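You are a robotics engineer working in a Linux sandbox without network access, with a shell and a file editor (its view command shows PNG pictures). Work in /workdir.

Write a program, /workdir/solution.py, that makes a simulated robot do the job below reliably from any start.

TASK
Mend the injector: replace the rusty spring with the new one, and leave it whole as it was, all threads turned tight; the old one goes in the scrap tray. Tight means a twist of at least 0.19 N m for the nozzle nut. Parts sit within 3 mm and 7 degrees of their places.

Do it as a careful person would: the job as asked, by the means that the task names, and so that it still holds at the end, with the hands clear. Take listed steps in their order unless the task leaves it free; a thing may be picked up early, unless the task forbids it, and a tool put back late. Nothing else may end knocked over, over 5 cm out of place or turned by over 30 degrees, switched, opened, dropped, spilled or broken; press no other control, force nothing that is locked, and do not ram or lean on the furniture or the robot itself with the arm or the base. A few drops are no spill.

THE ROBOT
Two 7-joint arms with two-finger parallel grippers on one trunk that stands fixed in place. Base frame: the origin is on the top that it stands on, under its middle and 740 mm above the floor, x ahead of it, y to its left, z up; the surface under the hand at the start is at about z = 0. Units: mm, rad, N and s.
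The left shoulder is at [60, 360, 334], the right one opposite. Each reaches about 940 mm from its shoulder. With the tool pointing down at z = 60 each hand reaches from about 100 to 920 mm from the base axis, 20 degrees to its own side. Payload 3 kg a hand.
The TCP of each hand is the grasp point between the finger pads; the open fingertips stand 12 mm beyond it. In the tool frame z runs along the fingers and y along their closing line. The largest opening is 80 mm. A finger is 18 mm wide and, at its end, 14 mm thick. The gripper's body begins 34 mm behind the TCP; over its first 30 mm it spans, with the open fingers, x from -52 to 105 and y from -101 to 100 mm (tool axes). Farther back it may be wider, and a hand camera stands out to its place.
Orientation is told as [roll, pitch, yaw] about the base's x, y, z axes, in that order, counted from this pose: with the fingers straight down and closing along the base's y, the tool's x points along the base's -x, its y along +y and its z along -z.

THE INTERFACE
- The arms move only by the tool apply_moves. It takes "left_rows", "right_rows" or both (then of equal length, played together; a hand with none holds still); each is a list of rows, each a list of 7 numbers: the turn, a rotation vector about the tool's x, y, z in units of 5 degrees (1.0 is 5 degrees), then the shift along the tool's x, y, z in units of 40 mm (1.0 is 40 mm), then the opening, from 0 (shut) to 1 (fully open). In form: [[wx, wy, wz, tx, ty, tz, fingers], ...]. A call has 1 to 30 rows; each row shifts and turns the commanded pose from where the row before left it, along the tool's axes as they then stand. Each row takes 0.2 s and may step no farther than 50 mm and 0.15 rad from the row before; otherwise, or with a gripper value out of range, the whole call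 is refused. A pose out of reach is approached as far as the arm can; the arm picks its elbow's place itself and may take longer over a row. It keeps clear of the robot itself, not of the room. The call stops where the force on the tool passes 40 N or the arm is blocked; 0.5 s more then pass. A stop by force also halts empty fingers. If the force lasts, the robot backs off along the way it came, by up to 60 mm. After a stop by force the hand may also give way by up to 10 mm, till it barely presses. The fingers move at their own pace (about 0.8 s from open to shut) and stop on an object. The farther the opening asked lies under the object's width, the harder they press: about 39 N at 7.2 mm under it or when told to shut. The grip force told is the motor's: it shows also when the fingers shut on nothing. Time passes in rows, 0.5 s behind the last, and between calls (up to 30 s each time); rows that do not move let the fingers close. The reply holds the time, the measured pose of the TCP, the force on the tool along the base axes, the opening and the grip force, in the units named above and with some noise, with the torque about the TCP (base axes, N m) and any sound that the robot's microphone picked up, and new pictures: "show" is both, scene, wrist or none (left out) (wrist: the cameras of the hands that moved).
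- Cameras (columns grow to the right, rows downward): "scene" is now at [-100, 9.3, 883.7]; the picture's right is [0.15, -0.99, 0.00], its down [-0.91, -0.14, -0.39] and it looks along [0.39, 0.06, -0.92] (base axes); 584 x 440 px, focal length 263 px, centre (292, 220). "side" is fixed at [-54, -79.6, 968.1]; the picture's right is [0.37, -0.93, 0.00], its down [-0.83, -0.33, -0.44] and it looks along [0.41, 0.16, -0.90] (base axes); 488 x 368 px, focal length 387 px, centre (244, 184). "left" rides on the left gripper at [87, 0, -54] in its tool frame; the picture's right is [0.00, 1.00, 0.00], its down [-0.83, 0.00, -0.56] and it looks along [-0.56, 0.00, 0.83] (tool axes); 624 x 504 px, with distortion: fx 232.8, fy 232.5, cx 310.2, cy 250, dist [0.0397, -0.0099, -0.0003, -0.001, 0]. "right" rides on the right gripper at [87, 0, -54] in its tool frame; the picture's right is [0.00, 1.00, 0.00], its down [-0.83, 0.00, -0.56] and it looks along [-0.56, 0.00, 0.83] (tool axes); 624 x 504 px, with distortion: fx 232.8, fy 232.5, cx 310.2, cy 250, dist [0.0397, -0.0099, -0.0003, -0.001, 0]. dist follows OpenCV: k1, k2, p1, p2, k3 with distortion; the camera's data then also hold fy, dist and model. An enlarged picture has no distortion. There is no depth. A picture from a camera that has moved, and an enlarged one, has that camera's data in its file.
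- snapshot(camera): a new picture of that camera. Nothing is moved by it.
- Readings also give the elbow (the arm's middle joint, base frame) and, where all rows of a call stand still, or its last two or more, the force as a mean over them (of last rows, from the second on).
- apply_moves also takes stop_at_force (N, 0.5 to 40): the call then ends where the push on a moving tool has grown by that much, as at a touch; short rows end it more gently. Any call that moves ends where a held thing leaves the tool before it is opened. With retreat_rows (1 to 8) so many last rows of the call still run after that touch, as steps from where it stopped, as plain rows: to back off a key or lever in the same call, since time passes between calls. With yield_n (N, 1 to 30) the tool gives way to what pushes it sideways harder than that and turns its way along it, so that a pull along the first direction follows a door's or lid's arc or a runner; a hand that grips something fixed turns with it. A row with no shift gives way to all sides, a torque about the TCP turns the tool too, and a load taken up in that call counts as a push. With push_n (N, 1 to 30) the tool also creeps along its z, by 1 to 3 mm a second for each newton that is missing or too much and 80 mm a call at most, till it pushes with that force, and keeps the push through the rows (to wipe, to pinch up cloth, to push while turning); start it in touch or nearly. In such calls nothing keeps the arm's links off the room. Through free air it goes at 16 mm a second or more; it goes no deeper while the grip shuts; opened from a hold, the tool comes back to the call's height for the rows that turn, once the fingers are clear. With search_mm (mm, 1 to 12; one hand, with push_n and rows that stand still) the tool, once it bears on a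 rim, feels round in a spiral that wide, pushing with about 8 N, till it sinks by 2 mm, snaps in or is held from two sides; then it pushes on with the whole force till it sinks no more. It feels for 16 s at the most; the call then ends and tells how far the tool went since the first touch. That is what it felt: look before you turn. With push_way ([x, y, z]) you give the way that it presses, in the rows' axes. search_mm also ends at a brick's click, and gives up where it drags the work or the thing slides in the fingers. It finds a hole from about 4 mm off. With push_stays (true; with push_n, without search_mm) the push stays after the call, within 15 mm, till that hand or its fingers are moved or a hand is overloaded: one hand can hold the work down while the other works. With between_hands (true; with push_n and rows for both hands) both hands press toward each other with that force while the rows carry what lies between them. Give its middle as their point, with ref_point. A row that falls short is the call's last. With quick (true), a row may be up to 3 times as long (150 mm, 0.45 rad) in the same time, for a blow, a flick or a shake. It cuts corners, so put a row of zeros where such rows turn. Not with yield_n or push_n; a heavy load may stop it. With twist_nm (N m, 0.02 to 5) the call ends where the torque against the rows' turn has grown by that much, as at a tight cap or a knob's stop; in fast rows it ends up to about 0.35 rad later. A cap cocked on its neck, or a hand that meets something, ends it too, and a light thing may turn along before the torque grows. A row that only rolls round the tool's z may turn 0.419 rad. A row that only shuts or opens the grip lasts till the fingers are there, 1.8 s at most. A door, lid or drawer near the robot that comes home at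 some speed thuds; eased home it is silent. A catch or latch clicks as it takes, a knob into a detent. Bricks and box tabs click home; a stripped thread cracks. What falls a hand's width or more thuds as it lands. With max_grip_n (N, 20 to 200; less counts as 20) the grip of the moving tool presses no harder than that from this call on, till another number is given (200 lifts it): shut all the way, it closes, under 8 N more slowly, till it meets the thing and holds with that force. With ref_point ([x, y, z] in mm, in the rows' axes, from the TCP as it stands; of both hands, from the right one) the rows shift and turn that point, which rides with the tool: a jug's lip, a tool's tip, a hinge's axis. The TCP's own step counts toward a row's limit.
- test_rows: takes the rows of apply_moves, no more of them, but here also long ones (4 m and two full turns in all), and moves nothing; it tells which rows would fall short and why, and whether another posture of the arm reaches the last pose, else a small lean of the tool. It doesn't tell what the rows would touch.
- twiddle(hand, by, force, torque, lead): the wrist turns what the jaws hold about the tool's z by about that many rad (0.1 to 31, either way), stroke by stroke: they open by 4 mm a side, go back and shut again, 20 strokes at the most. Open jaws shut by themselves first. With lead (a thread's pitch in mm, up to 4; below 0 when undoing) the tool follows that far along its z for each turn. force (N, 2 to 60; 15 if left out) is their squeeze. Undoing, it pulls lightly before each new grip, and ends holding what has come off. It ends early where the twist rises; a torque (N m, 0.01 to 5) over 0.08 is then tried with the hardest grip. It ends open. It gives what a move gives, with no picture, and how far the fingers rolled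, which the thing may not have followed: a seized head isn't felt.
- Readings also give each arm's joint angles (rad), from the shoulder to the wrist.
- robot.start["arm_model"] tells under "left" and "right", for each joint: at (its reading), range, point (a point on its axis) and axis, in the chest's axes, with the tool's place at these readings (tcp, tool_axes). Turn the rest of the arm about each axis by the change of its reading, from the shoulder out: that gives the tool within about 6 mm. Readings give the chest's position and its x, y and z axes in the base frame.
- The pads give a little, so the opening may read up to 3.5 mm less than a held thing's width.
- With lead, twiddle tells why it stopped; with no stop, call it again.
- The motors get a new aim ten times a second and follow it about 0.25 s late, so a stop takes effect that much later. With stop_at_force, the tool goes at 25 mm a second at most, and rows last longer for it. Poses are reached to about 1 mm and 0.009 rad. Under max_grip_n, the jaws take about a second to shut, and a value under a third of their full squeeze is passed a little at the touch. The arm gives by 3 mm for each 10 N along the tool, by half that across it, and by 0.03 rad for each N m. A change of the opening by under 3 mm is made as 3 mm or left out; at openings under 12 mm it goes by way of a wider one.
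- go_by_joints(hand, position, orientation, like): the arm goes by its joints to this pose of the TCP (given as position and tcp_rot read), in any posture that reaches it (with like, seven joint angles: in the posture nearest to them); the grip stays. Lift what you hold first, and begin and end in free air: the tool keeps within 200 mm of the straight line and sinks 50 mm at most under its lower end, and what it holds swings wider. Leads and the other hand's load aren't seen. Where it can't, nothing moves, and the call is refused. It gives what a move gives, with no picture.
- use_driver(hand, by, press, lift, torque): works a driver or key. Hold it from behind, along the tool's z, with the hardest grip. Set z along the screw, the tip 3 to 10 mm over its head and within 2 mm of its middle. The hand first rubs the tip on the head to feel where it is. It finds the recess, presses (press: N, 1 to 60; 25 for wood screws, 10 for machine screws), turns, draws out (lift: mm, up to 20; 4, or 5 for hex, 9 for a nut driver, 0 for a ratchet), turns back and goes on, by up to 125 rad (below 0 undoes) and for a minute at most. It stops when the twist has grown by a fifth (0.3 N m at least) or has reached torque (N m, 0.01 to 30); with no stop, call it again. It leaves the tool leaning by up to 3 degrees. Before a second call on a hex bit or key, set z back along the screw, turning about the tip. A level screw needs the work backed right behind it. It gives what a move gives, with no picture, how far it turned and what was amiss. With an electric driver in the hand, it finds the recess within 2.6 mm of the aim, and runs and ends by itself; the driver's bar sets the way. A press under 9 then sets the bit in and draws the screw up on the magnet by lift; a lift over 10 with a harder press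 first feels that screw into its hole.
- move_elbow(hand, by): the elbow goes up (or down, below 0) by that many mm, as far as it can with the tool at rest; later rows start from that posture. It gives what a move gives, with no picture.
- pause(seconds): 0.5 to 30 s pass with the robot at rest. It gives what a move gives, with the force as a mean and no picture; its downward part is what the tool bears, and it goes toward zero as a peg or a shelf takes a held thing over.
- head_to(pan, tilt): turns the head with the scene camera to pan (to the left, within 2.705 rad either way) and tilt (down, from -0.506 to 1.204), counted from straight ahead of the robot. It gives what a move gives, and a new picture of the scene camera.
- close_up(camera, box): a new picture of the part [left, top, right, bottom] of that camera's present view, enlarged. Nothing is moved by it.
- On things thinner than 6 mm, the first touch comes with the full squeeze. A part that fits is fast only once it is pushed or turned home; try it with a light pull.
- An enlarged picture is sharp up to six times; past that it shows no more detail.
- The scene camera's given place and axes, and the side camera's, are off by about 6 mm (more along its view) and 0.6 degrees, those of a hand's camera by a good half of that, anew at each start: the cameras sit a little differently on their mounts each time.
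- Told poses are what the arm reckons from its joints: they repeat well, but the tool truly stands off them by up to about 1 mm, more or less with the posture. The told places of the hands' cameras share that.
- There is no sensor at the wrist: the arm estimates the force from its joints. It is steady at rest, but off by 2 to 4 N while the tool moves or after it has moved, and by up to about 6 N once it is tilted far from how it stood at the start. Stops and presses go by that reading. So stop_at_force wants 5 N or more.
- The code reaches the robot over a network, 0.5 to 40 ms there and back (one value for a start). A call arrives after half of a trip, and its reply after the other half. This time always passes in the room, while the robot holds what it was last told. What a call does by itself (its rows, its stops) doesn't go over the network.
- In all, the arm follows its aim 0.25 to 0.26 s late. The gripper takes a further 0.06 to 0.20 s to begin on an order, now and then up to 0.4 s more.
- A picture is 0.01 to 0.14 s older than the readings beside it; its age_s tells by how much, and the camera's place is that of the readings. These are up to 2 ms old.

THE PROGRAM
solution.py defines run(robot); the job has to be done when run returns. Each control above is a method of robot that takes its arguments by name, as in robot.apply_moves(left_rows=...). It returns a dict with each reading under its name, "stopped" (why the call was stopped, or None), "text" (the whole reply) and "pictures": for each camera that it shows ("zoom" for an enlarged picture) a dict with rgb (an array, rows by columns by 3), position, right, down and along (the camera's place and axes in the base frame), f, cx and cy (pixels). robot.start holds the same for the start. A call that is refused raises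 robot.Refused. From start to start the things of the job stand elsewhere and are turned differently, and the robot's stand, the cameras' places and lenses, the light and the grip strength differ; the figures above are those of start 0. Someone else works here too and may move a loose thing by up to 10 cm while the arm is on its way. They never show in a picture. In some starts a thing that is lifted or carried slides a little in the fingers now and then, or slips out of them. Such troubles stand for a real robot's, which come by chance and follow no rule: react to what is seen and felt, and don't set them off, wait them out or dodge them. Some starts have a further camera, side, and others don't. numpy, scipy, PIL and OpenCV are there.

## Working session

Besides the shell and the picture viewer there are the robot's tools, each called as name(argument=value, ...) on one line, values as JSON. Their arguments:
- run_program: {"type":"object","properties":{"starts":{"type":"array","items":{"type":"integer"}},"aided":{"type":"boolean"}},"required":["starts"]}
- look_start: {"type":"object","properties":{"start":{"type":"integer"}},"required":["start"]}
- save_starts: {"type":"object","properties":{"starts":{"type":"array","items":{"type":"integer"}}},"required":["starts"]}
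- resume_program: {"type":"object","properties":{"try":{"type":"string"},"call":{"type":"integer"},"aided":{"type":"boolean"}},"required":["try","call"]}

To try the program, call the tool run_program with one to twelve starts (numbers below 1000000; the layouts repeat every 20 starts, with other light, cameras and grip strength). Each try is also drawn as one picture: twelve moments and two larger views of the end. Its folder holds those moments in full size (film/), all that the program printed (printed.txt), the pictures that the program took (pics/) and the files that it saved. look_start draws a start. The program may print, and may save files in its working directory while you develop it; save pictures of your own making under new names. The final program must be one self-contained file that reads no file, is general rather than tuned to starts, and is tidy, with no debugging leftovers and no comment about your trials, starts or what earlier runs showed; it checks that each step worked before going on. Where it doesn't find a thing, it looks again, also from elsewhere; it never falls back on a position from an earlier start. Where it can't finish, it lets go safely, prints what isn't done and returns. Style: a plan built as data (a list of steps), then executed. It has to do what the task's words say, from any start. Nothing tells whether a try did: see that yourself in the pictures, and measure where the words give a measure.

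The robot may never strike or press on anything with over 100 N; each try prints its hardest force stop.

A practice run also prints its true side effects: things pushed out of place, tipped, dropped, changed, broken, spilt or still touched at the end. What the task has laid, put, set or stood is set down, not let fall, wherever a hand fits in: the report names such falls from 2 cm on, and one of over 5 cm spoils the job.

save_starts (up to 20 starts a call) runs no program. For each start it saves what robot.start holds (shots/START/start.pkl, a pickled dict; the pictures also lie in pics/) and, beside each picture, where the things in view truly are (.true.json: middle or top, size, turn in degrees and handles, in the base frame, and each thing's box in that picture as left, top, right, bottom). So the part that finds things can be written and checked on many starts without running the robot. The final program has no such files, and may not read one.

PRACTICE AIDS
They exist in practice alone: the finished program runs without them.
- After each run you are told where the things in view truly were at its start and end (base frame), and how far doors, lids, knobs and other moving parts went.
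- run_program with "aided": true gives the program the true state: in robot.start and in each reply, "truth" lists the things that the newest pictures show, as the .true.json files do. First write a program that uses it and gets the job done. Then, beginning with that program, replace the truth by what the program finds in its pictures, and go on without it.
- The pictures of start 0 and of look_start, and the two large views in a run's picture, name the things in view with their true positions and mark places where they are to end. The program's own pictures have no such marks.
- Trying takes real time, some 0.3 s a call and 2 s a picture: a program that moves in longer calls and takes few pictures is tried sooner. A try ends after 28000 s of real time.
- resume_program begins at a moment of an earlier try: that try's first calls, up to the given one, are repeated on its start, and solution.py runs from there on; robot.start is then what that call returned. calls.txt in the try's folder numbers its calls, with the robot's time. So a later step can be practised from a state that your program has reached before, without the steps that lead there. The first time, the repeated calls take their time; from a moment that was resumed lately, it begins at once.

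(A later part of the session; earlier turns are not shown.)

```bash
cd /workdir && wc -l src/* && cat src/00_head* src/15_shape*
```

```text
   81 src/00_head.py
  145 src/15_shape.py
  145 src/20_view.py
   93 src/25_fit.py
  106 src/27_search.py
  167 src/30_room.py
  203 src/40_arm.py
  747 src/50_job.py
 1687 total
"""Mend the injector: strip it, swap the rusty spring for the new one, build it up again.

Lengths are in mm, forces in N; yaw and tilt of the hand are in degrees.
"""
import itertools
from collections import Counter
from contextlib import suppress
from dataclasses import dataclass, field
from typing import Callable

import cv2
import numpy as np
from scipy.optimize import least_squares
from scipy.spatial.transform import Rotation

UP = np.array([0.0, 0.0, 1.0])
RISE = np.array([0.0, 0.0, 1.0, 0.0, 0.0])
FINGERS_DOWN = np.diag([-1.0, 1.0, -1.0])
RIM = np.array([[np.cos(angle), np.sin(angle), 0] for angle in np.radians(np.arange(0, 360, 15))])
SAFE_HEIGHT = 350.0


class Trouble(Exception):
    """A step cannot be finished."""


class Lost(Trouble):
    """A part is not where it was believed to be."""


class NoWay(Trouble):
    """The arm cannot get there without touching something."""


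def unit(vector):
    return vector / np.linalg.norm(vector, axis=-1, keepdims=True)


def turn(vector):
    return cv2.Rodrigues(np.asarray(vector, float))[0]


def turn_of(matrix):
    return Rotation.from_matrix(matrix).as_rotvec()


def about_z(degrees):
    return turn(np.radians(degrees) * UP)


def turn_between(start, end):
    axis = np.cross(start, end)
    size = np.linalg.norm(axis)
    return turn(axis / size * np.arctan2(size, start @ end)) if size > 1e-9 else np.eye(3)


def bearing_of(vector):
    return np.degrees(np.arctan2(vector[..., 1], vector[..., 0]))


def wrapped(degrees):
    return (degrees + 180) % 360 - 180


def apart(points, point):
    """Distance as seen from above."""
    return np.linalg.norm(points[..., :2] - point[..., :2], axis=-1)


def at_height(point, z):
    return np.array([point[0], point[1], z], float)


def grid(*axes):
    return np.stack(np.meshgrid(*axes, indexing="ij"), -1).reshape(-1, len(axes)).astype(float)


def spread(reach, step):
    count = int(round(reach / step))
    return np.arange(-count, count + 1) * float(step)


@dataclass
class Shape:
    """A turned part: its outer profile and further visible rings, as (height, radius).

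    Its rests are the leans at which it can stand or lie, each with how far off it may be let go to settle there.
    """

    profile: list
    marks: list = field(default_factory=list)
    unseen: list = field(default_factory=list)
    rests: dict = field(default_factory=lambda: {0: 13, 90: 15, 180: 5})

    @property
    def height(self):
        return self.profile[-1][0]

    @property
    def radius(self):
        return max(radius for _, radius in self.profile)

    def outline(self, eye, pitch=1.0):
        """Points and tangents of the edges seen from eye, all in the part's own frame."""
        points, tangents = [], []
        for z, radius in self.profile + self.marks:
            if (z, radius) not in self.unseen:
                angles = np.linspace(0, 2 * np.pi, max(8, int(2 * np.pi * radius / pitch)), endpoint=False)
                cos, sin = np.cos(angles), np.sin(angles)
                points.append(np.column_stack([radius * cos, radius * sin, z + 0 * cos]))
                tangents.append(np.column_stack([-sin, cos, 0 * cos]))
        for (low, radius), (high, above) in zip(self.profile, self.profile[1:]):
            if radius == above and high - low > 3 and np.hypot(*eye[:2]) > 1.5 * radius:
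                heights = np.arange(low + 0.5, high, pitch * 0.6)
                for side in (-1, 1):
                    angle = np.arctan2(eye[1], eye[0]) + side * np.arccos(radius / np.hypot(*eye[:2]))
                    points.append(radius * np.array([np.cos(angle), np.sin(angle), 0]) + heights[:, None] * UP)
                    tangents.append(np.tile(UP, (len(heights), 1)))
        points, tangents = np.vstack(points), np.vstack(tangents)
        rays = points[:, None] + np.geomspace(0.5, 100, 36)[:, None] * unit(eye - points)[:, None]
        seen = ~self.holds(rays, -0.1).any(1)
        return points[seen], tangents[seen]

    def holds(self, points, margin=0.0):
        heights, radii = np.array(self.profile).T
        radius = np.interp(points[..., 2], heights + 1e-6 * np.arange(len(heights)), radii, -9, -9)
        return np.hypot(points[..., 0], points[..., 1]) < radius + margin

    def resting(self, place):
        """The ways in which it can stand or lie with its middle over a place."""
        for lean in np.radians(list(self.rests)):
            for bearing in RIM if np.sin(lean) > 0.1 else RIM[:1]:
                axis = np.sin(lean) * bearing + np.cos(lean) * UP
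                solid = Solid(self, place - self.height / 2 * axis, axis)
                yield Solid(self, solid.foot + (place[2] - solid.base) * UP, axis)


BODY = Shape([(0, 18), (14.7, 18), (16, 17), (16, 15), (26.6, 15), (28, 13.6), (28, 4.6), (34.5, 4.6), (36, 3.4)])
SPRING = Shape([(0, 10), (30, 10)], marks=[(0, 5.6), (30, 5.6)], rests={0: 20, 90: 20})
SEAT = Shape([(0, 3.6), (1, 4.6), (6, 4.6), (6, 10), (12.6, 10), (14, 8.7), (14, 3), (28.4, 3), (30, 1.8)],
             rests={0: 4, 44: 18, 90: 4, 114: 12})
CAGE = Shape([(0, 14), (47.3, 14), (48, 13.4)], marks=[(18.2, 14), (22, 14), (39.5, 14), (40.4, 14), (48, 4.7)])
NOZZLE = Shape([(0, 13), (12.7, 13), (14, 12), (14, 5), (34, 5), (36, 3.6), (36, 1.5), (39, 0.6)],
               marks=[(8.4, 13)], rests={0: 33, 90: 4, 111: 12})
NUT = Shape([(0, 18.5), (43, 18.5), (43, 19.2), (72, 19.2), (72, 18.5), (79, 18.5), (81, 16.5)],
            marks=[(72.8, 18.5), (75.3, 18.5), (81, 7)], unseen=[(43, 18.5), (43, 19.2), (72, 19.2), (72, 18.5)])


@dataclass
class Solid:
    """A shape at a place: the middle of its foot and the direction of its axis."""

    shape: Shape
    foot: np.ndarray
    axis: np.ndarray = field(default_factory=UP.copy)
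    score: float = 0.0

    def at(self, height):
        return self.foot + height * self.axis

    @property
    def middle(self):
        return self.at(self.shape.height / 2)

    @property
    def top(self):
        return self.at(self.shape.height)

    @property
    def base(self):
        """The height of its lowest point."""
        lean = np.radians(self.lean)
        return self.foot[2] + min(z * np.cos(lean) - radius * np.sin(lean) for z, radius in self.shape.profile)

    @property
    def lean(self):
        return np.degrees(np.arccos(np.clip(self.axis[2], -1, 1)))

    def hull(self, margin=0.0):
        """Points on a cylinder around it."""
        rim = RIM[::2] @ turn_between(UP, self.axis).T * (self.shape.radius + margin)
        return np.vstack([self.at(height) + rim for height in np.linspace(-margin, self.shape.height + margin, 4)])

    def holds(self, points):
        return self.shape.holds((points - self.foot) @ turn_between(UP, self.axis), -0.2)

    def outline(self, view, others=(), pitch=1.0):
        """Points and tangents of the edges that neither other solids nor the fingers hide."""
        axes = turn_between(UP, self.axis)
        points, tangents = self.shape.outline((view.origin - self.foot) @ axes, pitch)
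        points, tangents = self.foot + points @ axes.T, tangents @ axes.T
        rays = points[:, None] + np.geomspace(0.7, 110, 40)[:, None] * unit(view.origin - points)[:, None]
        hidden = view.in_hand(rays)
        for other in others:
            hidden |= other.holds(rays)
        seen = ~hidden.any(1) & view.inside(view.project(points))
        return points[seen], tangents[seen]

    def held_in(self, tcp, axes):
        """A copy in the frame of a tool."""
        return Solid(self.shape, (self.foot - tcp) @ axes, self.axis @ axes)

    def carried(self, tcp, axes):
        """A copy, from the frame of a tool back in that of the base."""
        return Solid(self.shape, tcp + axes @ self.foot, axes @ self.axis)

    def squared(self):
        """In the frame of a tool: as the closing pads turn and centre it, side on or end on."""
        if abs(self.axis[1]) > 0.75:
            return Solid(self.shape, self.foot - self.middle * [0, 1, 0], self.axis)
        height = np.clip(-self.foot @ self.axis, 0, self.shape.height)
        axis = unit(self.axis * [1, 0, 1])
        return Solid(self.shape, self.at(height) * [1, 0, 1] - height * axis, axis)

    def settled(self, floor):
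        """A copy that has tipped about its lowest point to the nearest lean at which it can rest on a floor."""
        lean = np.radians(min(self.shape.rests, key=lambda rest: abs(rest - self.lean)))
        axis = np.sin(lean) * about_z(bearing_of(self.axis))[:, 0] + np.cos(lean) * UP
        pivot = min(self.hull(), key=lambda point: point[2])
        foot = pivot + turn_between(self.axis, axis) @ (self.foot - pivot)
        return Solid(self.shape, foot + (floor - Solid(self.shape, foot, axis).base) * UP, axis)

    def moved(self, pivot, axes, change):
        """A copy, shifted and turned about the pivot along the given axes."""
        spin = turn(axes @ change[3:])
        return Solid(self.shape, pivot + spin @ (self.foot - pivot) + axes @ change[:3], spin @ self.axis)
```

```bash
cd /workdir && cat src/20_view* src/25_fit*
```

```text
# ---------------------------------------------------------------- pictures

COLOURS = {"red": (8, -5.6, -0.5), "brass": (-3.6, 3, -0.1), "yellow": (-3.6, 3, -0.5), "blue": (-3.5, -3.5, 0.0),
           "pale": (0, -4, 1.1)}


def sample(image, pixels):
    """Bilinear values of an image at pixels (..., 2); zero outside."""
    flat = pixels.reshape(-1, 2).astype(np.float32)
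    count = len(flat)
    flat = np.pad(flat, ((0, -count % 1024), (0, 0))).reshape(-1, 1024, 2)
    values = cv2.remap(image, flat, None, cv2.INTER_LINEAR)
    return values.reshape(-1, *image.shape[2:])[:count].reshape(*pixels.shape[:-1], *image.shape[2:])


def smooth(image, size):
    return cv2.GaussianBlur(image, (0, 0), size)


class View:
    """A picture with its camera; mount is the camera's measured shift and turn on its bracket."""

    def __init__(self, picture, mount=None):
        self.picture = picture
        self.rgb = picture.get("rgb")
        self.focal = np.array([picture["f"], picture.get("fy", picture["f"])])
        self.centre = np.array([picture["cx"], picture["cy"]]) - 0.5
        self.dist = picture.get("dist")
        self.maps = {}
        self.tcp = self.tool_axes = self.gap = None
        self.remount(np.zeros(6) if mount is None else mount)

    def remount(self, mount):
        axes = np.array([self.picture[key] for key in ("right", "down", "along")], float)
        self.origin = self.picture["position"] + mount[:3] @ axes
        self.axes = turn(mount[3:]) @ axes

    def depth(self, points):
        return (points - self.origin) @ self.axes[2]

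    def project(self, points):
        local = (points - self.origin) @ self.axes.T
        flat = local[..., :2] / np.maximum(local[..., 2:], 1.0)
        if self.dist is not None:
            k1, k2, p1, p2 = self.dist[:4]
            x, y = flat[..., 0], flat[..., 1]
            square = np.minimum(x * x + y * y, 4.0)
            bulge = 1 + k1 * square + k2 * square ** 2
            flat = np.stack([x * bulge + 2 * p1 * x * y + p2 * (square + 2 * x * x),
                             y * bulge + 2 * p2 * x * y + p1 * (square + 2 * y * y)], -1)
        return flat * self.focal + self.centre

    def inside(self, pixels, border=3):
        size = np.array(self.rgb.shape[1::-1])
        return ((pixels > border) & (pixels < size - 1 - border)).all(-1)

    def in_hand(self, points):
        """Which points lie in the fingers or the body of the hand that carries this camera."""
        if self.tcp is None:
            return np.zeros(points.shape[:-1], bool)
        x, y, z = np.moveaxis((points - self.tcp) @ self.tool_axes, -1, 0)
        depth, back = np.abs(y) - self.gap / 2, np.clip(-5 - z, 0, 20)
        finger = (np.abs(x) < 10 + 0.1 * back) & (z < 13) & (depth > 0.3 * back - 0.5) & (depth < 15 + 0.8 * back)
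        return finger | ((z < -33) & (np.abs(x) < 22))

    def normals(self, points, tangents):
        along = unit(self.project(points + 0.05 * tangents) - self.project(points) + 1e-12)
        return np.stack([-along[..., 1], along[..., 0]], -1)

    def colour(self, name, blur):
        """How much each pixel is of a colour, from 0 to 1, and whether it shows the room rather than the hand."""
        if (name, blur) not in self.maps:
            red, green, blue = np.moveaxis(np.log(self.rgb.astype(np.float32) + 15), 2, 0)
            by_warmth, by_gold, level = COLOURS[name]
            share = np.clip(by_warmth * (red - green) + by_gold * (green - blue) + level, 0, 1)
            valid = self.room_mask()
            self.maps[name, blur] = np.dstack([smooth(share, blur) * valid, valid])
        return self.maps[name, blur]

    def room_mask(self):
        valid = np.ones(self.rgb.shape[:2], np.float32)
        if self.tcp is not None:
            valid[max(0, int(self.project(self.tcp + 16 * self.tool_axes[:, 2])[1])):] = 0
        return valid

    def laid_on(self, points, hulls=()):
        """The logarithm of the colour at points of the bench, and whether they are in sight beside the hulls."""
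        valid = self.room_mask()
        for hull in hulls:
            cv2.fillConvexPoly(valid, cv2.convexHull(self.project(hull).round().astype(np.int32)), 0)
        pixels = self.project(points)
        return np.log(sample(self.rgb.astype(np.float32), pixels) + 15), (sample(valid, pixels) > 0.99) & (self.depth(points) > 0)

    def tensor(self):
        """Edge strength, in units of the picture's grain, and the doubled direction of its gradient."""
        if "tensor" not in self.maps:
            soft = smooth(np.log(self.rgb.astype(np.float32) + 25), 1.1)
            dx = cv2.Scharr(soft, -1, 1, 0) / 32
            dy = cv2.Scharr(soft, -1, 0, 1) / 32
            tone = np.eye(3, dtype=np.float32) * 2 - 0.4
            dx, dy = dx @ tone, dy @ tone
            double = np.dstack([(dx * dx - dy * dy).sum(2), 2 * (dx * dy).sum(2)])
            energy = np.linalg.norm(double, axis=2) + 1e-12
            grain = max(0.012, 2.0 * np.sqrt(np.median(energy)))
            self.maps["tensor"] = np.sqrt(energy) / grain, double / energy[..., None]
        return self.maps["tensor"]

    def edges(self, blur):
        """Thinned edges, spread over about so many pixels, as doubled directions."""
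        if "thin" not in self.maps:
            strength, double = self.tensor()
            angle = 0.5 * np.arctan2(double[..., 1], double[..., 0])
            across = np.dstack([np.cos(angle), np.sin(angle)])
            here = np.dstack(np.meshgrid(*map(np.arange, self.rgb.shape[1::-1])))
            crest = (strength >= sample(strength, here + across)) & (strength >= sample(strength, here - across))
            weight = crest * strength ** 2 / (1 + strength ** 2)
            self.maps["thin"] = (double * weight[..., None]).astype(np.float32)
        if blur not in self.maps:
            wide = smooth(self.maps["thin"], blur) * (2.5 * blur)
            self.maps[blur] = wide / np.maximum(1.0, np.linalg.norm(wide, axis=2, keepdims=True))
        return self.maps[blur]

    def support(self, points, normals, blur):
        """How well edges of the picture lie on model points (..., n, 3), from 0 to 1 for each."""
        double = np.stack([normals[..., 0] ** 2 - normals[..., 1] ** 2, 2 * normals[..., 0] * normals[..., 1]], -1)
        return (sample(self.edges(blur), self.project(points)) * double).sum(-1)

    def nearest_edges(self, pixels, normals, reach):
        """Distance along each normal to the best edge that runs the right way, and its weight."""
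        strength, double = self.tensor()
        steps = spread(reach + 1, 0.5)
        line = pixels[:, None] + steps[:, None] * normals[:, None]
        wanted = np.stack([normals[:, 0] ** 2 - normals[:, 1] ** 2, 2 * normals[:, 0] * normals[:, 1]], -1)
        agree = (sample(double, line) * wanted[:, None]).sum(-1)[:, 1:-1]
        value = sample(strength, line)
        before, middle, after = value[:, :-2], value[:, 1:-1], value[:, 2:]
        weight = (middle > before) * (middle >= after) * np.clip(3 * agree - 2, 0, 1) * middle ** 2 / (1 + middle ** 2)
        best = np.argmax(weight * np.exp(-(steps[1:-1] / reach) ** 2 * 1.5), 1)
        rows = np.arange(len(pixels))
        around = sample(strength, line[rows, best + 1][:, None] + spread(1, 1)[:, None] * normals[:, None])
        bend = np.minimum(around[:, 0] - 2 * around[:, 1] + around[:, 2], -1e-6)
        shift = np.clip(0.5 * (around[:, 0] - around[:, 2]) / bend, -0.6, 0.6)
        return steps[best + 1] + shift, weight[rows, best]



def shifted(points, pivot, axes, changes):
    """Points (n, 3) under each of the changes (m, 6), as Solid.moved makes them."""
    spins = Rotation.from_rotvec(changes[:, 3:] @ axes.T).as_matrix()
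    return (points - pivot) @ spins.swapaxes(1, 2) + (pivot + changes[:, :3] @ axes.T)[:, None]


def fit(views, guess, span, doubt, pivot=None, axes=np.eye(3), others=()):
    """Lay the outline of a solid on the edges of pictures.

    The three shifts and three turns are searched as far as span and then refined, each held to the
    guess as firmly as its doubt says. The result carries the share of the outline that was found.
    """
    pivot = guess.top if pivot is None else pivot
    span, doubt = np.array(span, float), np.array(doubt, float)
    pixel = max(view.depth(guess.middle) / view.focal[0] for view in views)
    lever = np.array([1, 1, 1] + [max(np.linalg.norm(guess.hull() - pivot, axis=1))] * 3)
    change = np.zeros(6)

    def outlines(pitch):
        for view in views:
            points, tangents = guess.moved(pivot, axes, change).outline(view, others, pitch)
            if len(points) > 8:
                yield view, points, view.normals(points, tangents)

    reach, freedoms = span * lever, np.count_nonzero(span)
    step = max(1.5 * pixel, (np.prod(2 * reach[reach > 0]) / 2500) ** (1 / freedoms))
    while True:
        changes = grid(*[spread(far, step) for far in reach]) / lever
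        scores = -1e-6 * np.linalg.norm(changes, axis=1)
        for view, points, normals in outlines(max(1.5, step)):
            trials = shifted(points, pivot + axes @ change[:3], axes, changes)
            scores += view.support(trials, normals, max(1.5, round(0.6 * step / pixel))).sum(1)
        change = change + changes[scores.argmax()]
        if step < 3 * pixel:
            break
        reach, step = (np.minimum(reach, 1.5 * step), step / 2.5) if freedoms < 4 else (np.minimum(reach, step), step / 2)

    probes = np.vstack([np.zeros(6), np.diag(0.05 / lever)])
    for window in (5, 4, 3, 2.5, 2):
        stiffness, pull = np.diag(doubt ** -2), -change / doubt ** 2
        for view, points, normals in outlines(0.8):
            pixels = view.project(shifted(points, pivot + axes @ change[:3], axes, probes))
            rates = ((pixels[1:] - pixels[0]) * normals).sum(2).T / (0.05 / lever)
            offsets, weights = view.nearest_edges(pixels[0], normals, window)
            weights = weights / (1 + (2.5 * offsets / window) ** 2) * 60 / len(points)
            stiffness, pull = stiffness + (rates.T * weights) @ rates, pull + rates.T @ (weights * offsets)
        change = change + np.linalg.solve(stiffness, pull)
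    found = guess.moved(pivot, axes, change)
    supports = [view.support(points, normals, 1.5) for view, points, normals in outlines(0.8)]
    found.score = sum(map(np.sum, supports)) / max(sum(map(len, supports)), 60)
    return found


def calibrate(views, seen, height):
    """The camera's mount and the place of a point at a known height, from its places in the axes of several views."""
    def misses(values):
        parts = [values[:6] / [4, 4, 6, 0.008, 0.008, 0.008]]
        for view, local in zip(views, seen):
            view.remount(values[:6])
            miss = view.axes @ (np.array([*values[6:], height]) - view.origin) - local
            along = unit(local) * (miss @ unit(local))
            parts.append((miss - along) / 0.3 + along / (0.006 * np.linalg.norm(local)))
        return np.concatenate(parts)

    result = least_squares(misses, [0] * 6 + list((views[0].origin + seen[0] @ views[0].axes)[:2]), loss="soft_l1", f_scale=2.0)
    return result.x[:6], np.array([*result.x[6:], height])


def recognise(views, shape, place, others):
    """The way of resting near a place, on the bench or on something low, that agrees best with the views."""
    shifts = area(np.zeros(2), 12 + shape.height / 3, 1.5)
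    guesses = []
    for guess in shape.resting(place):
        scores = np.zeros(len(shifts))
        for view in views:
            points, tangents = guess.outline(view, pitch=2.0)
            if len(points):
                blur = max(1.5, round(1.1 * view.focal[0] / view.depth(place)))
                scores += view.support(points + shifts[:, None], view.normals(points, tangents), blur).mean(1)
        guesses.append(Solid(shape, guess.foot + shifts[scores.argmax()], guess.axis, scores.max()))
    found = best_first([fit(views, guess, [2, 2, 0, 0, 0, 0.12], [2, 2, 0.5, 0.03, 0.03, 0.15], guess.middle, others=others)
                        for guess in best_first(guesses)[:6]])
    if found[0].score > 0.65:
        return found[0]
    propped = [fit(views, Solid(shape, guess.foot + 6 * UP, guess.axis), [6, 6, 9, 0, 0.35, 0.25], [6, 6, 9, 0.1, 0.3, 0.25],
                   guess.middle + 6 * UP, about_z(bearing_of(guess.axis)), others) for guess in found[:4]]
    return best_first(found + [solid for solid in propped if solid.score > found[0].score + 0.1 and solid.base > -2.5])[0]


def best_first(solids):
    return sorted(solids, key=lambda solid: -solid.score)
```

```bash
cd /workdir && cat src/27_search* src/30_room*
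```

```text
MAP_PITCH = 2.0


def frame(half_x, half_y, z):
    """Points on each of the four sides of a level rectangle."""
    parts = np.linspace(-0.8, 0.8, 4)
    return [grid([x], parts * half_y, [z]) for x in (-half_x, half_x)] + [grid(parts * half_x, [y], [z]) for y in (-half_y, half_y)]


def on_leaflet(across, up):
    """Points in the plane of the leaflet, from the middle of its lower edge."""
    return grid(across, up) @ np.array([[1, 0, 0], [0, 0.5, 0.866]])


# A pattern is a list of (colour, points that have it, points that lack it); all its entries have to hold.
STAND_FROM_AFAR = [("red", 25 * RIM[::3] + 35 * UP, 110 * RIM[::2]),
                   ("brass", grid([0], [0], [110, 125, 140]), 60 * RIM[::3] + 125 * UP)]
STAND_PATTERN = [("red", np.vstack([*frame(52, 30, 9), grid([-36, 36], [-17, 17], [57])]), np.vstack(frame(61, 39, 4)))]
TRAY_PATTERN = [("yellow", np.vstack([inner, rim]), np.vstack([near, far])) for inner, rim, near, far
                in zip(*(frame(62 + more, 47 + more, 17) for more in (0, 4, 11, 16)))]
SPRING_PATTERN = [("blue", np.vstack([8 * RIM[::4] + 28 * UP, 6 * RIM[::8] + 12 * UP]), 30 * RIM[::3] + 15 * UP)]
LEAFLET_PATTERN = [("pale", on_leaflet(spread(190, 38), [9]), grid(spread(190, 38), [-9], [0]))] + [
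    ("pale", on_leaflet([side * 203], spread(50, 20) + 70), on_leaflet([side * 218], spread(50, 20) + 70))
    for side in (-1, 1)]


def placed(points, places):
    """Points (n, 3) put at places (m, 3) of x, y and yaw."""
    cos, sin = np.cos(np.radians(places[:, 2:])), np.sin(np.radians(places[:, 2:]))
    x, y, z = points.T
    return np.stack([places[:, :1] + cos * x - sin * y, places[:, 1:2] + sin * x + cos * y, z + 0 * cos], -1)


def pattern_score(views, pattern, places, blur):
    scores = []
    for colour, *groups in pattern:
        shares = []
        for points in (placed(group, places) for group in groups):
            sums = sum(sample(view.colour(colour, blur), view.project(points)).mean(1) for view in views)
            shares.append(sums[:, 0] / np.maximum(sums[:, 1], 0.5))
        scores.append(shares[0] - shares[1])
    return np.min(scores, 0) * 0.6 + np.mean(scores, 0) * 0.4


def search(views, pattern, places, steps):
    """The place (x, y, yaw) at which a pattern shows best, refined from a coarse grid, and its score."""
    scores = np.concatenate([pattern_score(views, pattern, part, max(steps[0] / 4, 1.0))
                             for part in np.array_split(places, len(places) // 8000 + 1)])
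    places, around = places[np.argsort(-scores)[:40]], grid(*[spread(step > 0, 1) * step for step in steps])
    for part in (0.6, 0.35, 0.2, 0.1):
        places = (places[:, None] + part * around).reshape(-1, 3)
        scores = pattern_score(views, pattern, places, 1.0)
        places = places[np.argsort(-scores)[:40]]
    return places[0], scores.max()


def area(centre, reach, step, yaws=(0,)):
    places = grid(spread(reach, step), spread(reach, step), yaws)
    return places[np.hypot(*places[:, :2].T) <= reach] + at_height(centre, 0)


def bench_grid(centre, reach):
    ticks = spread(reach, MAP_PITCH)
    return (grid(ticks, ticks, [0]) + at_height(centre, 0)).reshape(len(ticks), len(ticks), 3)


def bare_spots(views, centre, reach, room):
    """Spots near centre around which two views agree on flat wood for that much room, and the room of each."""
    points = bench_grid(centre, reach + room)
    layers = []
    for view in views:
        logs, seen = view.laid_on(points)
        tint = smooth(-np.diff(logs, axis=2), 1.5)
        wooden = seen & (np.abs(tint - np.median(tint[seen], 0)).max(2) < 0.12)
        layers.append((smooth(logs[..., 1], 1.3) - smooth(logs[..., 1], 5), wooden))
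    bare = np.zeros(points.shape[:2], bool)
    for (first, wooden), (second, also) in itertools.combinations(layers, 2):
        product, power = smooth(2 * first * second, 5), smooth(first ** 2 + second ** 2, 5)
        bare |= wooden & also & (product + 1e-4 > 0.5 * (power + 1e-4))
    bare = cv2.medianBlur(bare.astype(np.uint8), 5)
    free = cv2.distanceTransform(np.pad(bare, 1), cv2.DIST_L2, 3)[1:-1, 1:-1] * MAP_PITCH
    points, free = points[::5, ::5], free[::5, ::5]
    return points[free > room], free[free > room]


def changed_places(before, after, near, known, size, count):
    """Patches of about a size where views from the same poses differ most, leaving out the known hulls."""
    points = bench_grid(near, 640)
    total, weight = np.zeros((2, *points.shape[:2]))
    for old, new in zip(before, after):
        (old_logs, old_seen), (new_logs, new_seen) = old.laid_on(points), new.laid_on(points, known)
        seen = old_seen & new_seen
        change = smooth(np.clip(new_logs - old_logs, -2, 2) * seen[..., None], 1.2)
        change -= cv2.medianBlur((change * 60 + 128.5).astype(np.uint8), 2 * (size // 2) + 15) / 60 - 128 / 60
        amount = np.abs(change[..., 1]) + 2.5 * np.abs(np.diff(change, axis=2)).sum(2)
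        total += np.sqrt(np.minimum(amount, 1.0)) * seen
        weight += seen
    distance = np.linalg.norm(points - at_height(near, 0), axis=2)
    scores = smooth(total / np.maximum(weight + 0.3, 1.0), size / 9) / (1 + distance / 600)
    places = []
    for _ in range(count):
        places.append(points.reshape(-1, 3)[scores.argmax()])
        scores[np.linalg.norm(points - places[-1], axis=2) < 20 + size / 3] = 0
    return places


# ---------------------------------------------------------------- kinematics and clearance

def hand_axes(poses):
    """Tool axes, as columns, of poses (x, y, z, yaw, tilt); the tilt is about the closing line."""
    angles = poses[..., 3:].reshape(-1, 2)
    return (Rotation.from_euler("ZY", angles, degrees=True).as_matrix() @ FINGERS_DOWN).reshape(*poses.shape[:-1], 3, 3)


class Chain:
    """Kinematics of one arm, for many postures at once."""

    def __init__(self, start, hand):
        model = start["arm_model"][hand]
        chest, chest_axes = np.array(start["chest position"]), np.array(start["chest axes"])
        self.at, self.range = np.array(model["at"]), np.array(model["range"])
        self.points = chest + np.array(model["point"]) @ chest_axes
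        self.axes = unit(np.array(model["axis"]) @ chest_axes)
        self.tcp = chest + np.array(model["tcp"]) @ chest_axes
        self.tool_axes = (np.array(model["tool_axes"]) @ chest_axes).T
        self.shoulder = self.points[0]
        self.side = np.sign(self.shoulder[1])
        self.sense = np.sign(self.axes[0, 2])

    def frames(self, joints):
        """Points and axes of the joints, and place and axes of the tool."""
        spin, shift = np.tile(np.eye(3), (len(joints), 1, 1)), np.zeros((len(joints), 3))
        points, axes = [], []
        for point, axis, angle in zip(self.points, self.axes, (joints - self.at).T):
            points.append(spin @ point + shift)
            axes.append(spin @ axis)
            spin = spin @ Rotation.from_rotvec(angle[:, None] * axis).as_matrix()
            shift = points[-1] - spin @ point
        return np.stack(points, 1), np.stack(axes, 1), spin @ self.tcp + shift, spin @ self.tool_axes

    def follow(self, joints, paths):
        """Postures along paths (n, m, 5) by least joint motion, and the worst miss on each path."""
        joints = np.broadcast_to(joints, (len(paths), 7))
        postures, worst = [], np.zeros(len(paths))
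        for poses in paths.swapaxes(0, 1):
            wanted = hand_axes(poses)
            for _ in range(6):
                points, axes, tcp, tool = self.frames(joints)
                miss = np.hstack([(poses[:, :3] - tcp) / 300, turn_of(wanted @ tool.swapaxes(1, 2))])
                if np.quantile(np.abs(miss).max(1), 0.9) < 1e-3:
                    break
                rates = np.concatenate([np.cross(axes, tcp[:, None] - points) / 300, axes], 2)
                pull = np.linalg.solve(rates.swapaxes(1, 2) @ rates + 1e-3 * np.eye(6), miss[..., None])
                joints = joints + np.clip((rates @ pull)[..., 0], -0.4, 0.4)
            postures.append(joints)
            worst = np.maximum(worst, 300 * np.linalg.norm(miss, axis=1))
        return np.stack(postures, 1), worst

    def slack(self, joints):
        """Angle left before a joint meets its end or the elbow stands straight."""
        ends = np.minimum(joints - self.range[:, 0], self.range[:, 1] - joints).min(-1)
        return np.minimum(ends, joints[..., 3] - 0.55)

    def balls(self, joints):
        """Centres (n, k, 3) and radii of balls that cover the links from the elbow to the flange."""
        points, axes, tcp, tool = self.frames(joints)
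        elbow, wrist, inner, up = points[:, 3], points[:, 5], -self.side * axes[:, 5], -tool[..., 2]
        balls = [(wrist + part * (elbow - wrist), 65) for part in np.linspace(0, 1, 9)]
        balls += [(wrist + part * (elbow - wrist) + 80 * inner, 55) for part in (0, 0.12, 0.24, 0.36)]
        balls += [(tcp + 207 * up, 55), ((tcp + 207 * up + wrist) / 2, 55), (tcp + 150 * up, 50)]
        return np.stack([centre for centre, _ in balls], 1), np.array([radius for _, radius in balls])


def skin(xs, ys, zs, pitch):
    """Points on the faces of a box."""
    lines = [np.linspace(low, high, int(np.ceil((high - low) / pitch)) + 1) for low, high in (xs, ys, zs)]
    points = grid(*lines)
    return points[((points == points.min(0)) | (points == points.max(0))).any(1)]


HAND_SKIN = np.vstack([
    skin((-20, 20), (-104, 101), (-47, -34), 14),
    skin((-24, 24), (-104, 101), (-112, -60), 26),
    skin((-52, -30), (-16, 16), (-82, -45), 16),
    [[x, y, z] for y in (-13, 0, 13) for x, z in ((45, -80), (60, -72), (72, -62), (84, -55), (95, -48), (107, -68))],
    skin((-34, 34), (-90, 90), (-150, -110), 30),
    48 * RIM[::2] - 105 * UP,
])
FINGERTIPS = grid([-9, 9], [-14, 14], [12])


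def finger_skin(gap):
    one = np.vstack([skin((-9, 9), (0, 14), (-5, 12), 9), skin((-10, 10), (6, 27), (-34, -20), 11)]) + [0, gap / 2, 0]
    return np.vstack([one, one * [1, -1, 1]])


@dataclass
class Block:
    """An obstacle: an upright box with rounded corners whose front may lean back.

    One that is marked as work is known closely: less room will do, and the hand may go straight down into it.
    """

    centre: np.ndarray
    top: float
    half: tuple = (0.0, 0.0)
    radius: float = 0.0
    yaw: float = 0.0
    lean: float = 0.0
    under: float = -1000.0
    work: bool = False

    def distance(self, points):
        local = (points[..., :2] - self.centre[:2]) @ about_z(self.yaw)[:2, :2]
        back = 0.5 * self.lean * np.minimum(points[..., 2], self.top)
        along, across = np.abs(local[..., 0]) - self.half[0], np.abs(local[..., 1] - back) - self.half[1] + back
        height = np.maximum(points[..., 2] - self.top, self.under - points[..., 2])
        return outside(outside(along, across) - self.radius, height)

    def holds(self, points):
        return self.distance(points) < -2

    def covers(self, points):
        return self.distance(points * [1, 1, 0]) < 0

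    def hull(self):
        corners = grid([-self.half[0], self.half[0]], [-self.half[1], self.half[1]], [0, self.top])
        corners[:, 1] += (corners[:, 1] < 0) * self.lean * corners[:, 2]
        return at_height(self.centre, 0) + corners @ about_z(self.yaw).T


TRUNK = [Block(np.array([-70, 0]), 950, radius=60), Block(np.array([-20, 0]), 160, (25, 0), 58)]


def outside(first, second):
    return np.hypot(np.maximum(first, 0), np.maximum(second, 0)) + np.minimum(np.maximum(first, second), 0)


def room_for_hand(paths, tool_points, blocks, upright):
    """Least distance of the hand and its load from the blocks along each path; what is known closely counts as farther."""
    poses = paths.reshape(-1, 5)
    points = poses[:, None, :3] + np.vstack([HAND_SKIN, tool_points]) @ hand_axes(poses).swapaxes(1, 2)
    least = 3 * (points[:, :len(HAND_SKIN) if upright else None, 2].min(1) - 3)
    for block in blocks:
        close = (block.distance(poses[:, :3]) < 220) & ~(block.covers(poses[:, :3]) & (upright and block.work))
        rows, columns = np.nonzero(close[:, None] & (points[..., 2] < block.top + 35))
        np.minimum.at(least, rows, block.distance(points[rows, columns]) * (1.6 if block.work else 1))
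    return least.reshape(paths.shape[:2]).min(1)


def room_for_arm(chain, postures, blocks):
    centres, radii = chain.balls(postures.reshape(-1, 7))
    distances = np.min([centres[..., 2]] + [block.distance(centres) for block in blocks], 0)
    return (distances - radii).reshape(len(postures), -1).min(1)


def crowding(distance):
    return 400 / np.clip(distance + 2, 5, 37) - 400 / 37 + 12 * np.clip(3 - distance, 0, 6)


def routes(start, goals, hover, height):
    """Corners of ways that go straight up to at least the height, across, and straight down to each goal."""
    corners = np.stack([np.tile(start, (len(goals), 1))] * 2 + [goals] * 2, 1)
    corners[:, 2, 2] += hover
    corners[:, 1:3, 2] = np.maximum(corners[:, 1:3, 2], height)
    return corners


def legs_of(corners):
    return [np.linspace(corners[:, leg], corners[:, leg + 1], count + 1)[1:].swapaxes(0, 1)
            for leg, count in enumerate((6, 20, 9))]
```

```bash
cd /workdir && cat src/40_arm*
```

```text
# ---------------------------------------------------------------- one arm

GRIP_FORCE = 40


class Arm:
    """Moves one hand through poses (x, y, z, yaw, tilt) and takes pictures with its camera."""

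    def __init__(self, robot, hand):
        self.robot, self.hand = robot, hand
        self.chain = Chain(robot.start, hand)
        self.reply = robot.start
        self.opening = 80.0
        self.pose = np.zeros(5)
        self.resync()
        self.lens = {key: value for key, value in robot.start["pictures"][hand].items() if key != "rgb"}
        self.lens_size = np.array(robot.start["pictures"][hand]["rgb"].shape[1::-1])
        told = View(self.lens)
        self.camera_place, self.camera_axes = (told.origin - self.position) @ self.axes, told.axes @ self.axes
        self.mount = np.zeros(6)

    def reading(self, name):
        return np.array(self.reply[f"{self.hand}_{name}"], float)

    @property
    def position(self):
        return self.reading("position")

    @property
    def axes(self):
        return Rotation.from_euler("xyz", self.reading("tcp_rot")).as_matrix() @ FINGERS_DOWN

    @property
    def joints(self):
        return self.reading("joint angles")

    @property
    def gap(self):
        return float(self.reading("finger_gap"))

    def resync(self):
        """Take the measured pose for the commanded one."""
        self.aim = self.position, self.axes
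        closing, along = self.axes[:, 1], self.axes[:, 2]
        yaw = self.pose[3] + wrapped(bearing_of(closing) - 90 - self.pose[3])
        tilt = np.degrees(np.arctan2(-along @ about_z(yaw)[:, 0], -along[2]))
        self.pose = np.array([*self.position, yaw, tilt])

    def send(self, rows, **options):
        self.reply = self.robot.apply_moves(**{f"{self.hand}_rows": np.array(rows, float).tolist()}, **options)

    def move(self, *corners, step=40.0, **options):
        """Go along straight lines through the corners; tells whether the last one was reached."""
        poses = [self.pose]
        for corner in corners:
            way = corner - poses[-1]
            count = np.ceil(max(np.linalg.norm(way[:3]) / step, np.linalg.norm(way[3:]) / 7.5) - 1e-3)
            poses += list(np.linspace(poses[-1], corner, int(count) + 1)[1:])
        poses = poses[1:] + [np.array(corners[-1], float)] * 2
        for first in range(0, len(poses), 30):
            rows = []
            for self.pose in poses[first:first + 30]:
                (place, axes), self.aim = self.aim, (self.pose[:3], hand_axes(self.pose))
                spin = np.degrees(turn_of(axes.T @ self.aim[1])) / 5
                rows.append([*spin, *((self.aim[0] - place) @ axes / 40), self.opening / 80])
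            wrist, yaw = self.joints[6], poses[first][3]
            self.send(rows, **options)
            if self.reply["stopped"] or "out of reach" in self.reply["text"]:
                self.pose = np.array([*self.position, yaw + self.chain.sense * np.degrees(wrist - self.joints[6]), 0])
                self.resync()
                return False
        if not options:
            self.correct_aim()
        return True

    def correct_aim(self):
        """In free air, a lasting miss means that the commanded pose is not the one believed."""
        miss, twist = self.position - self.aim[0], turn_of(self.axes @ self.aim[1].T)
        self.aim = (self.aim[0] + miss * (1.0 if np.linalg.norm(miss) > 1.2 else 0.35),
                    turn(twist * (1.0 if np.linalg.norm(twist) > 0.012 else 0.25)) @ self.aim[1])

    def raised(self, z):
        return np.array([*self.pose[:2], z, *self.pose[3:]])

    def set_fingers(self, opening):
        self.opening = opening
        self.send([[0, 0, 0, 0, 0, 0, opening / 80]] * 3, max_grip_n=GRIP_FORCE)

    def raise_elbow(self):
        """Bring an elbow that has drifted aside back over the line from the shoulder to the wrist; tells whether it had."""
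        shoulder, elbow, wrist = self.chain.frames(self.joints[None])[0][0, [0, 3, 5]]
        drifted = abs((elbow - shoulder) @ unit(np.cross(UP, wrist - shoulder))) > 70
        if drifted:
            self.reply = self.robot.move_elbow(hand=self.hand, by=200)
        return drifted

    def untwist(self, limit=1.35):
        """Turn back, high above the bench, an upper arm that has worked itself round or leans back; tells whether it did."""
        twisted = abs(self.joints[2]) - 2 * min(self.joints[1], 0) > limit
        if twisted:
            bearing = np.clip(bearing_of(self.position - self.chain.shoulder), -65, 65)
            self.move(self.raised(max(self.pose[2], SAFE_HEIGHT)), np.array([*self.high_posture(bearing)[1], bearing, 0]))
            self.swing_to(bearing)
        return twisted

    def twiddle(self, **options):
        wrist = self.joints[6]
        self.reply = self.robot.twiddle(hand=self.hand, **options)
        self.pose[3] += self.chain.sense * np.degrees(wrist - self.joints[6])
        self.resync()

    def middle_yaw(self, point):
        """The yaw over point at which the wrist is about in the middle of its range."""
        return bearing_of(point - self.chain.shoulder) - np.degrees(self.chain.sense * self.chain.range[6].mean())

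    def within_wrist(self, poses):
        """The same poses, with yaws that lie within half a turn of the wrist's middle."""
        middle = self.middle_yaw(poses[:, :3])
        return np.column_stack([poses[:, :3], middle + wrapped(poses[:, 3] - middle), poses[:, 4]])

    def high_posture(self, bearing):
        """Joints, TCP and tool axes with the upper arm upright and the hand at a bearing from the shoulder."""
        joints = np.array([self.chain.sense * np.radians(bearing), 0.1, 0, 1.5, 0, 1.54, 0])
        _, _, tcp, tool = self.chain.frames(joints[None])
        return joints, tcp[0], tool[0]

    def swing_to(self, bearing):
        joints, tcp, tool = self.high_posture(bearing)
        angles = Rotation.from_matrix(tool @ FINGERS_DOWN).as_euler("xyz")
        self.reply = self.robot.go_by_joints(hand=self.hand, position=tcp.tolist(), orientation=angles.tolist(), like=joints.tolist())
        self.pose[3] = bearing
        self.resync()

    def stow(self, away_from):
        """Swing up and out, leaning away from a point."""
        side = self.chain.side
        end = side * np.clip(side * bearing_of(self.chain.shoulder - away_from) % 360, 90, 135)
        self.move(self.raised(max(self.pose[2], SAFE_HEIGHT + 70)))
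        for bearing in np.linspace(self.chain.sense * np.degrees(self.joints[0]), end, 4)[1:]:
            self.swing_to(bearing)

    def bulk(self, resting):
        """The base and shoulder as obstacles, and for a resting arm the rest of it."""
        shoulder = self.chain.shoulder
        blocks = [Block(shoulder - [40, 0, 0], 25, (40, 10), 80), Block(shoulder, 156, radius=107),
                  Block(shoulder, 400, radius=63 if resting else 130)]
        if resting:
            blocks.append(Block(shoulder, 900, (0, 70), 68, self.chain.sense * np.degrees(self.joints[0]), under=250))
        return blocks

    def view(self, picture):
        view = View(picture, self.mount)
        told = View(picture)
        view.tool_axes = told.axes.T @ self.camera_axes
        view.tcp = told.origin - view.tool_axes @ self.camera_place
        view.gap = self.gap
        return view

    def look(self):
        return self.view(self.robot.snapshot(camera=self.hand)["pictures"][self.hand])

    def look_at(self, points):
        """An enlarged picture that holds all the points."""
        right, down, along = self.camera_axes @ self.axes.T
        lens = dict(self.lens, position=self.position + self.axes @ self.camera_place, right=right, down=down, along=along)
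        pixels = View(lens, self.mount).project(points)
        half = np.clip((np.ptp(pixels, axis=0) / self.lens_size).max() / 2, 1 / 12, 0.5) * self.lens_size
        middle = np.clip((pixels.min(0) + pixels.max(0)) / 2, half, self.lens_size - half)
        box = [int(round(edge)) for edge in (*(middle - half), *(middle + half))]
        return self.view(self.robot.close_up(camera=self.hand, box=box)["pictures"]["zoom"])

    def rate(self, goals, penalties, tool_points, blocks, hover, margin):
        """The cost of the best free way to each promising goal, infinite where there is none, and that way's corners."""
        costs, best = np.full(len(goals), np.inf), np.zeros((len(goals), 4, 5))
        room = room_for_hand(goals[:, None], tool_points, blocks, upright=True)
        bounds = np.where(room > margin, penalties + crowding(room), np.inf)
        floor, level = sorted([self.pose[2], goals[:, 2].min() + hover])
        heights = [floor, level] + [level + more for more in (30, 70, 130, 210, 300) if level + more < 420]
        for batch, height in itertools.product(np.array_split(np.argsort(bounds), len(goals) // 80 + 1), heights):
            chosen = batch[bounds[batch] + 0.08 * (height - floor) < costs.min() + 10]
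            ways = routes(self.pose, goals[chosen], hover, height)
            cost = penalties[chosen] + 0.08 * (ways[:, 1:3, 2].mean(1) - floor) + self.strain(ways, tool_points, blocks, margin)
            better = cost < costs[chosen]
            costs[chosen[better]], best[chosen[better]] = cost[better], ways[better]
        return costs, best

    def strain(self, ways, tool_points, blocks, margin):
        """Costs of ways for turning, for passing close to things and for ending near the limits of the joints."""
        present = min(self.chain.slack(self.joints) - 0.15, 0.12)
        costs, joints = 0.04 * np.abs(ways[:, 3, 3] - self.pose[3]), np.tile(self.joints, (len(ways), 1))
        needs = [(-np.inf, present), (margin + 5, present), (margin, 0.12)]
        for leg, (paths, (least_room, least_slack)) in enumerate(zip(legs_of(ways), needs)):
            free = np.nonzero(costs < np.inf)[0]
            if len(free):
                postures, miss = self.chain.follow(joints[free], paths[free])
                room = np.minimum(room_for_hand(paths[free], tool_points, blocks, upright=leg != 1),
                                  room_for_arm(self.chain, postures, blocks))
                fine = (miss < 3) & (self.chain.slack(postures).min(1) > least_slack) & (room > least_room)
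                costs[free] += np.where(fine, crowding(room), np.inf)
                joints[free] = postures[:, -1]
        return costs + 60 * np.maximum(0.45 - self.chain.slack(joints), 0) + 2 * np.abs(joints[:, 6] - self.chain.range[6].mean())
```

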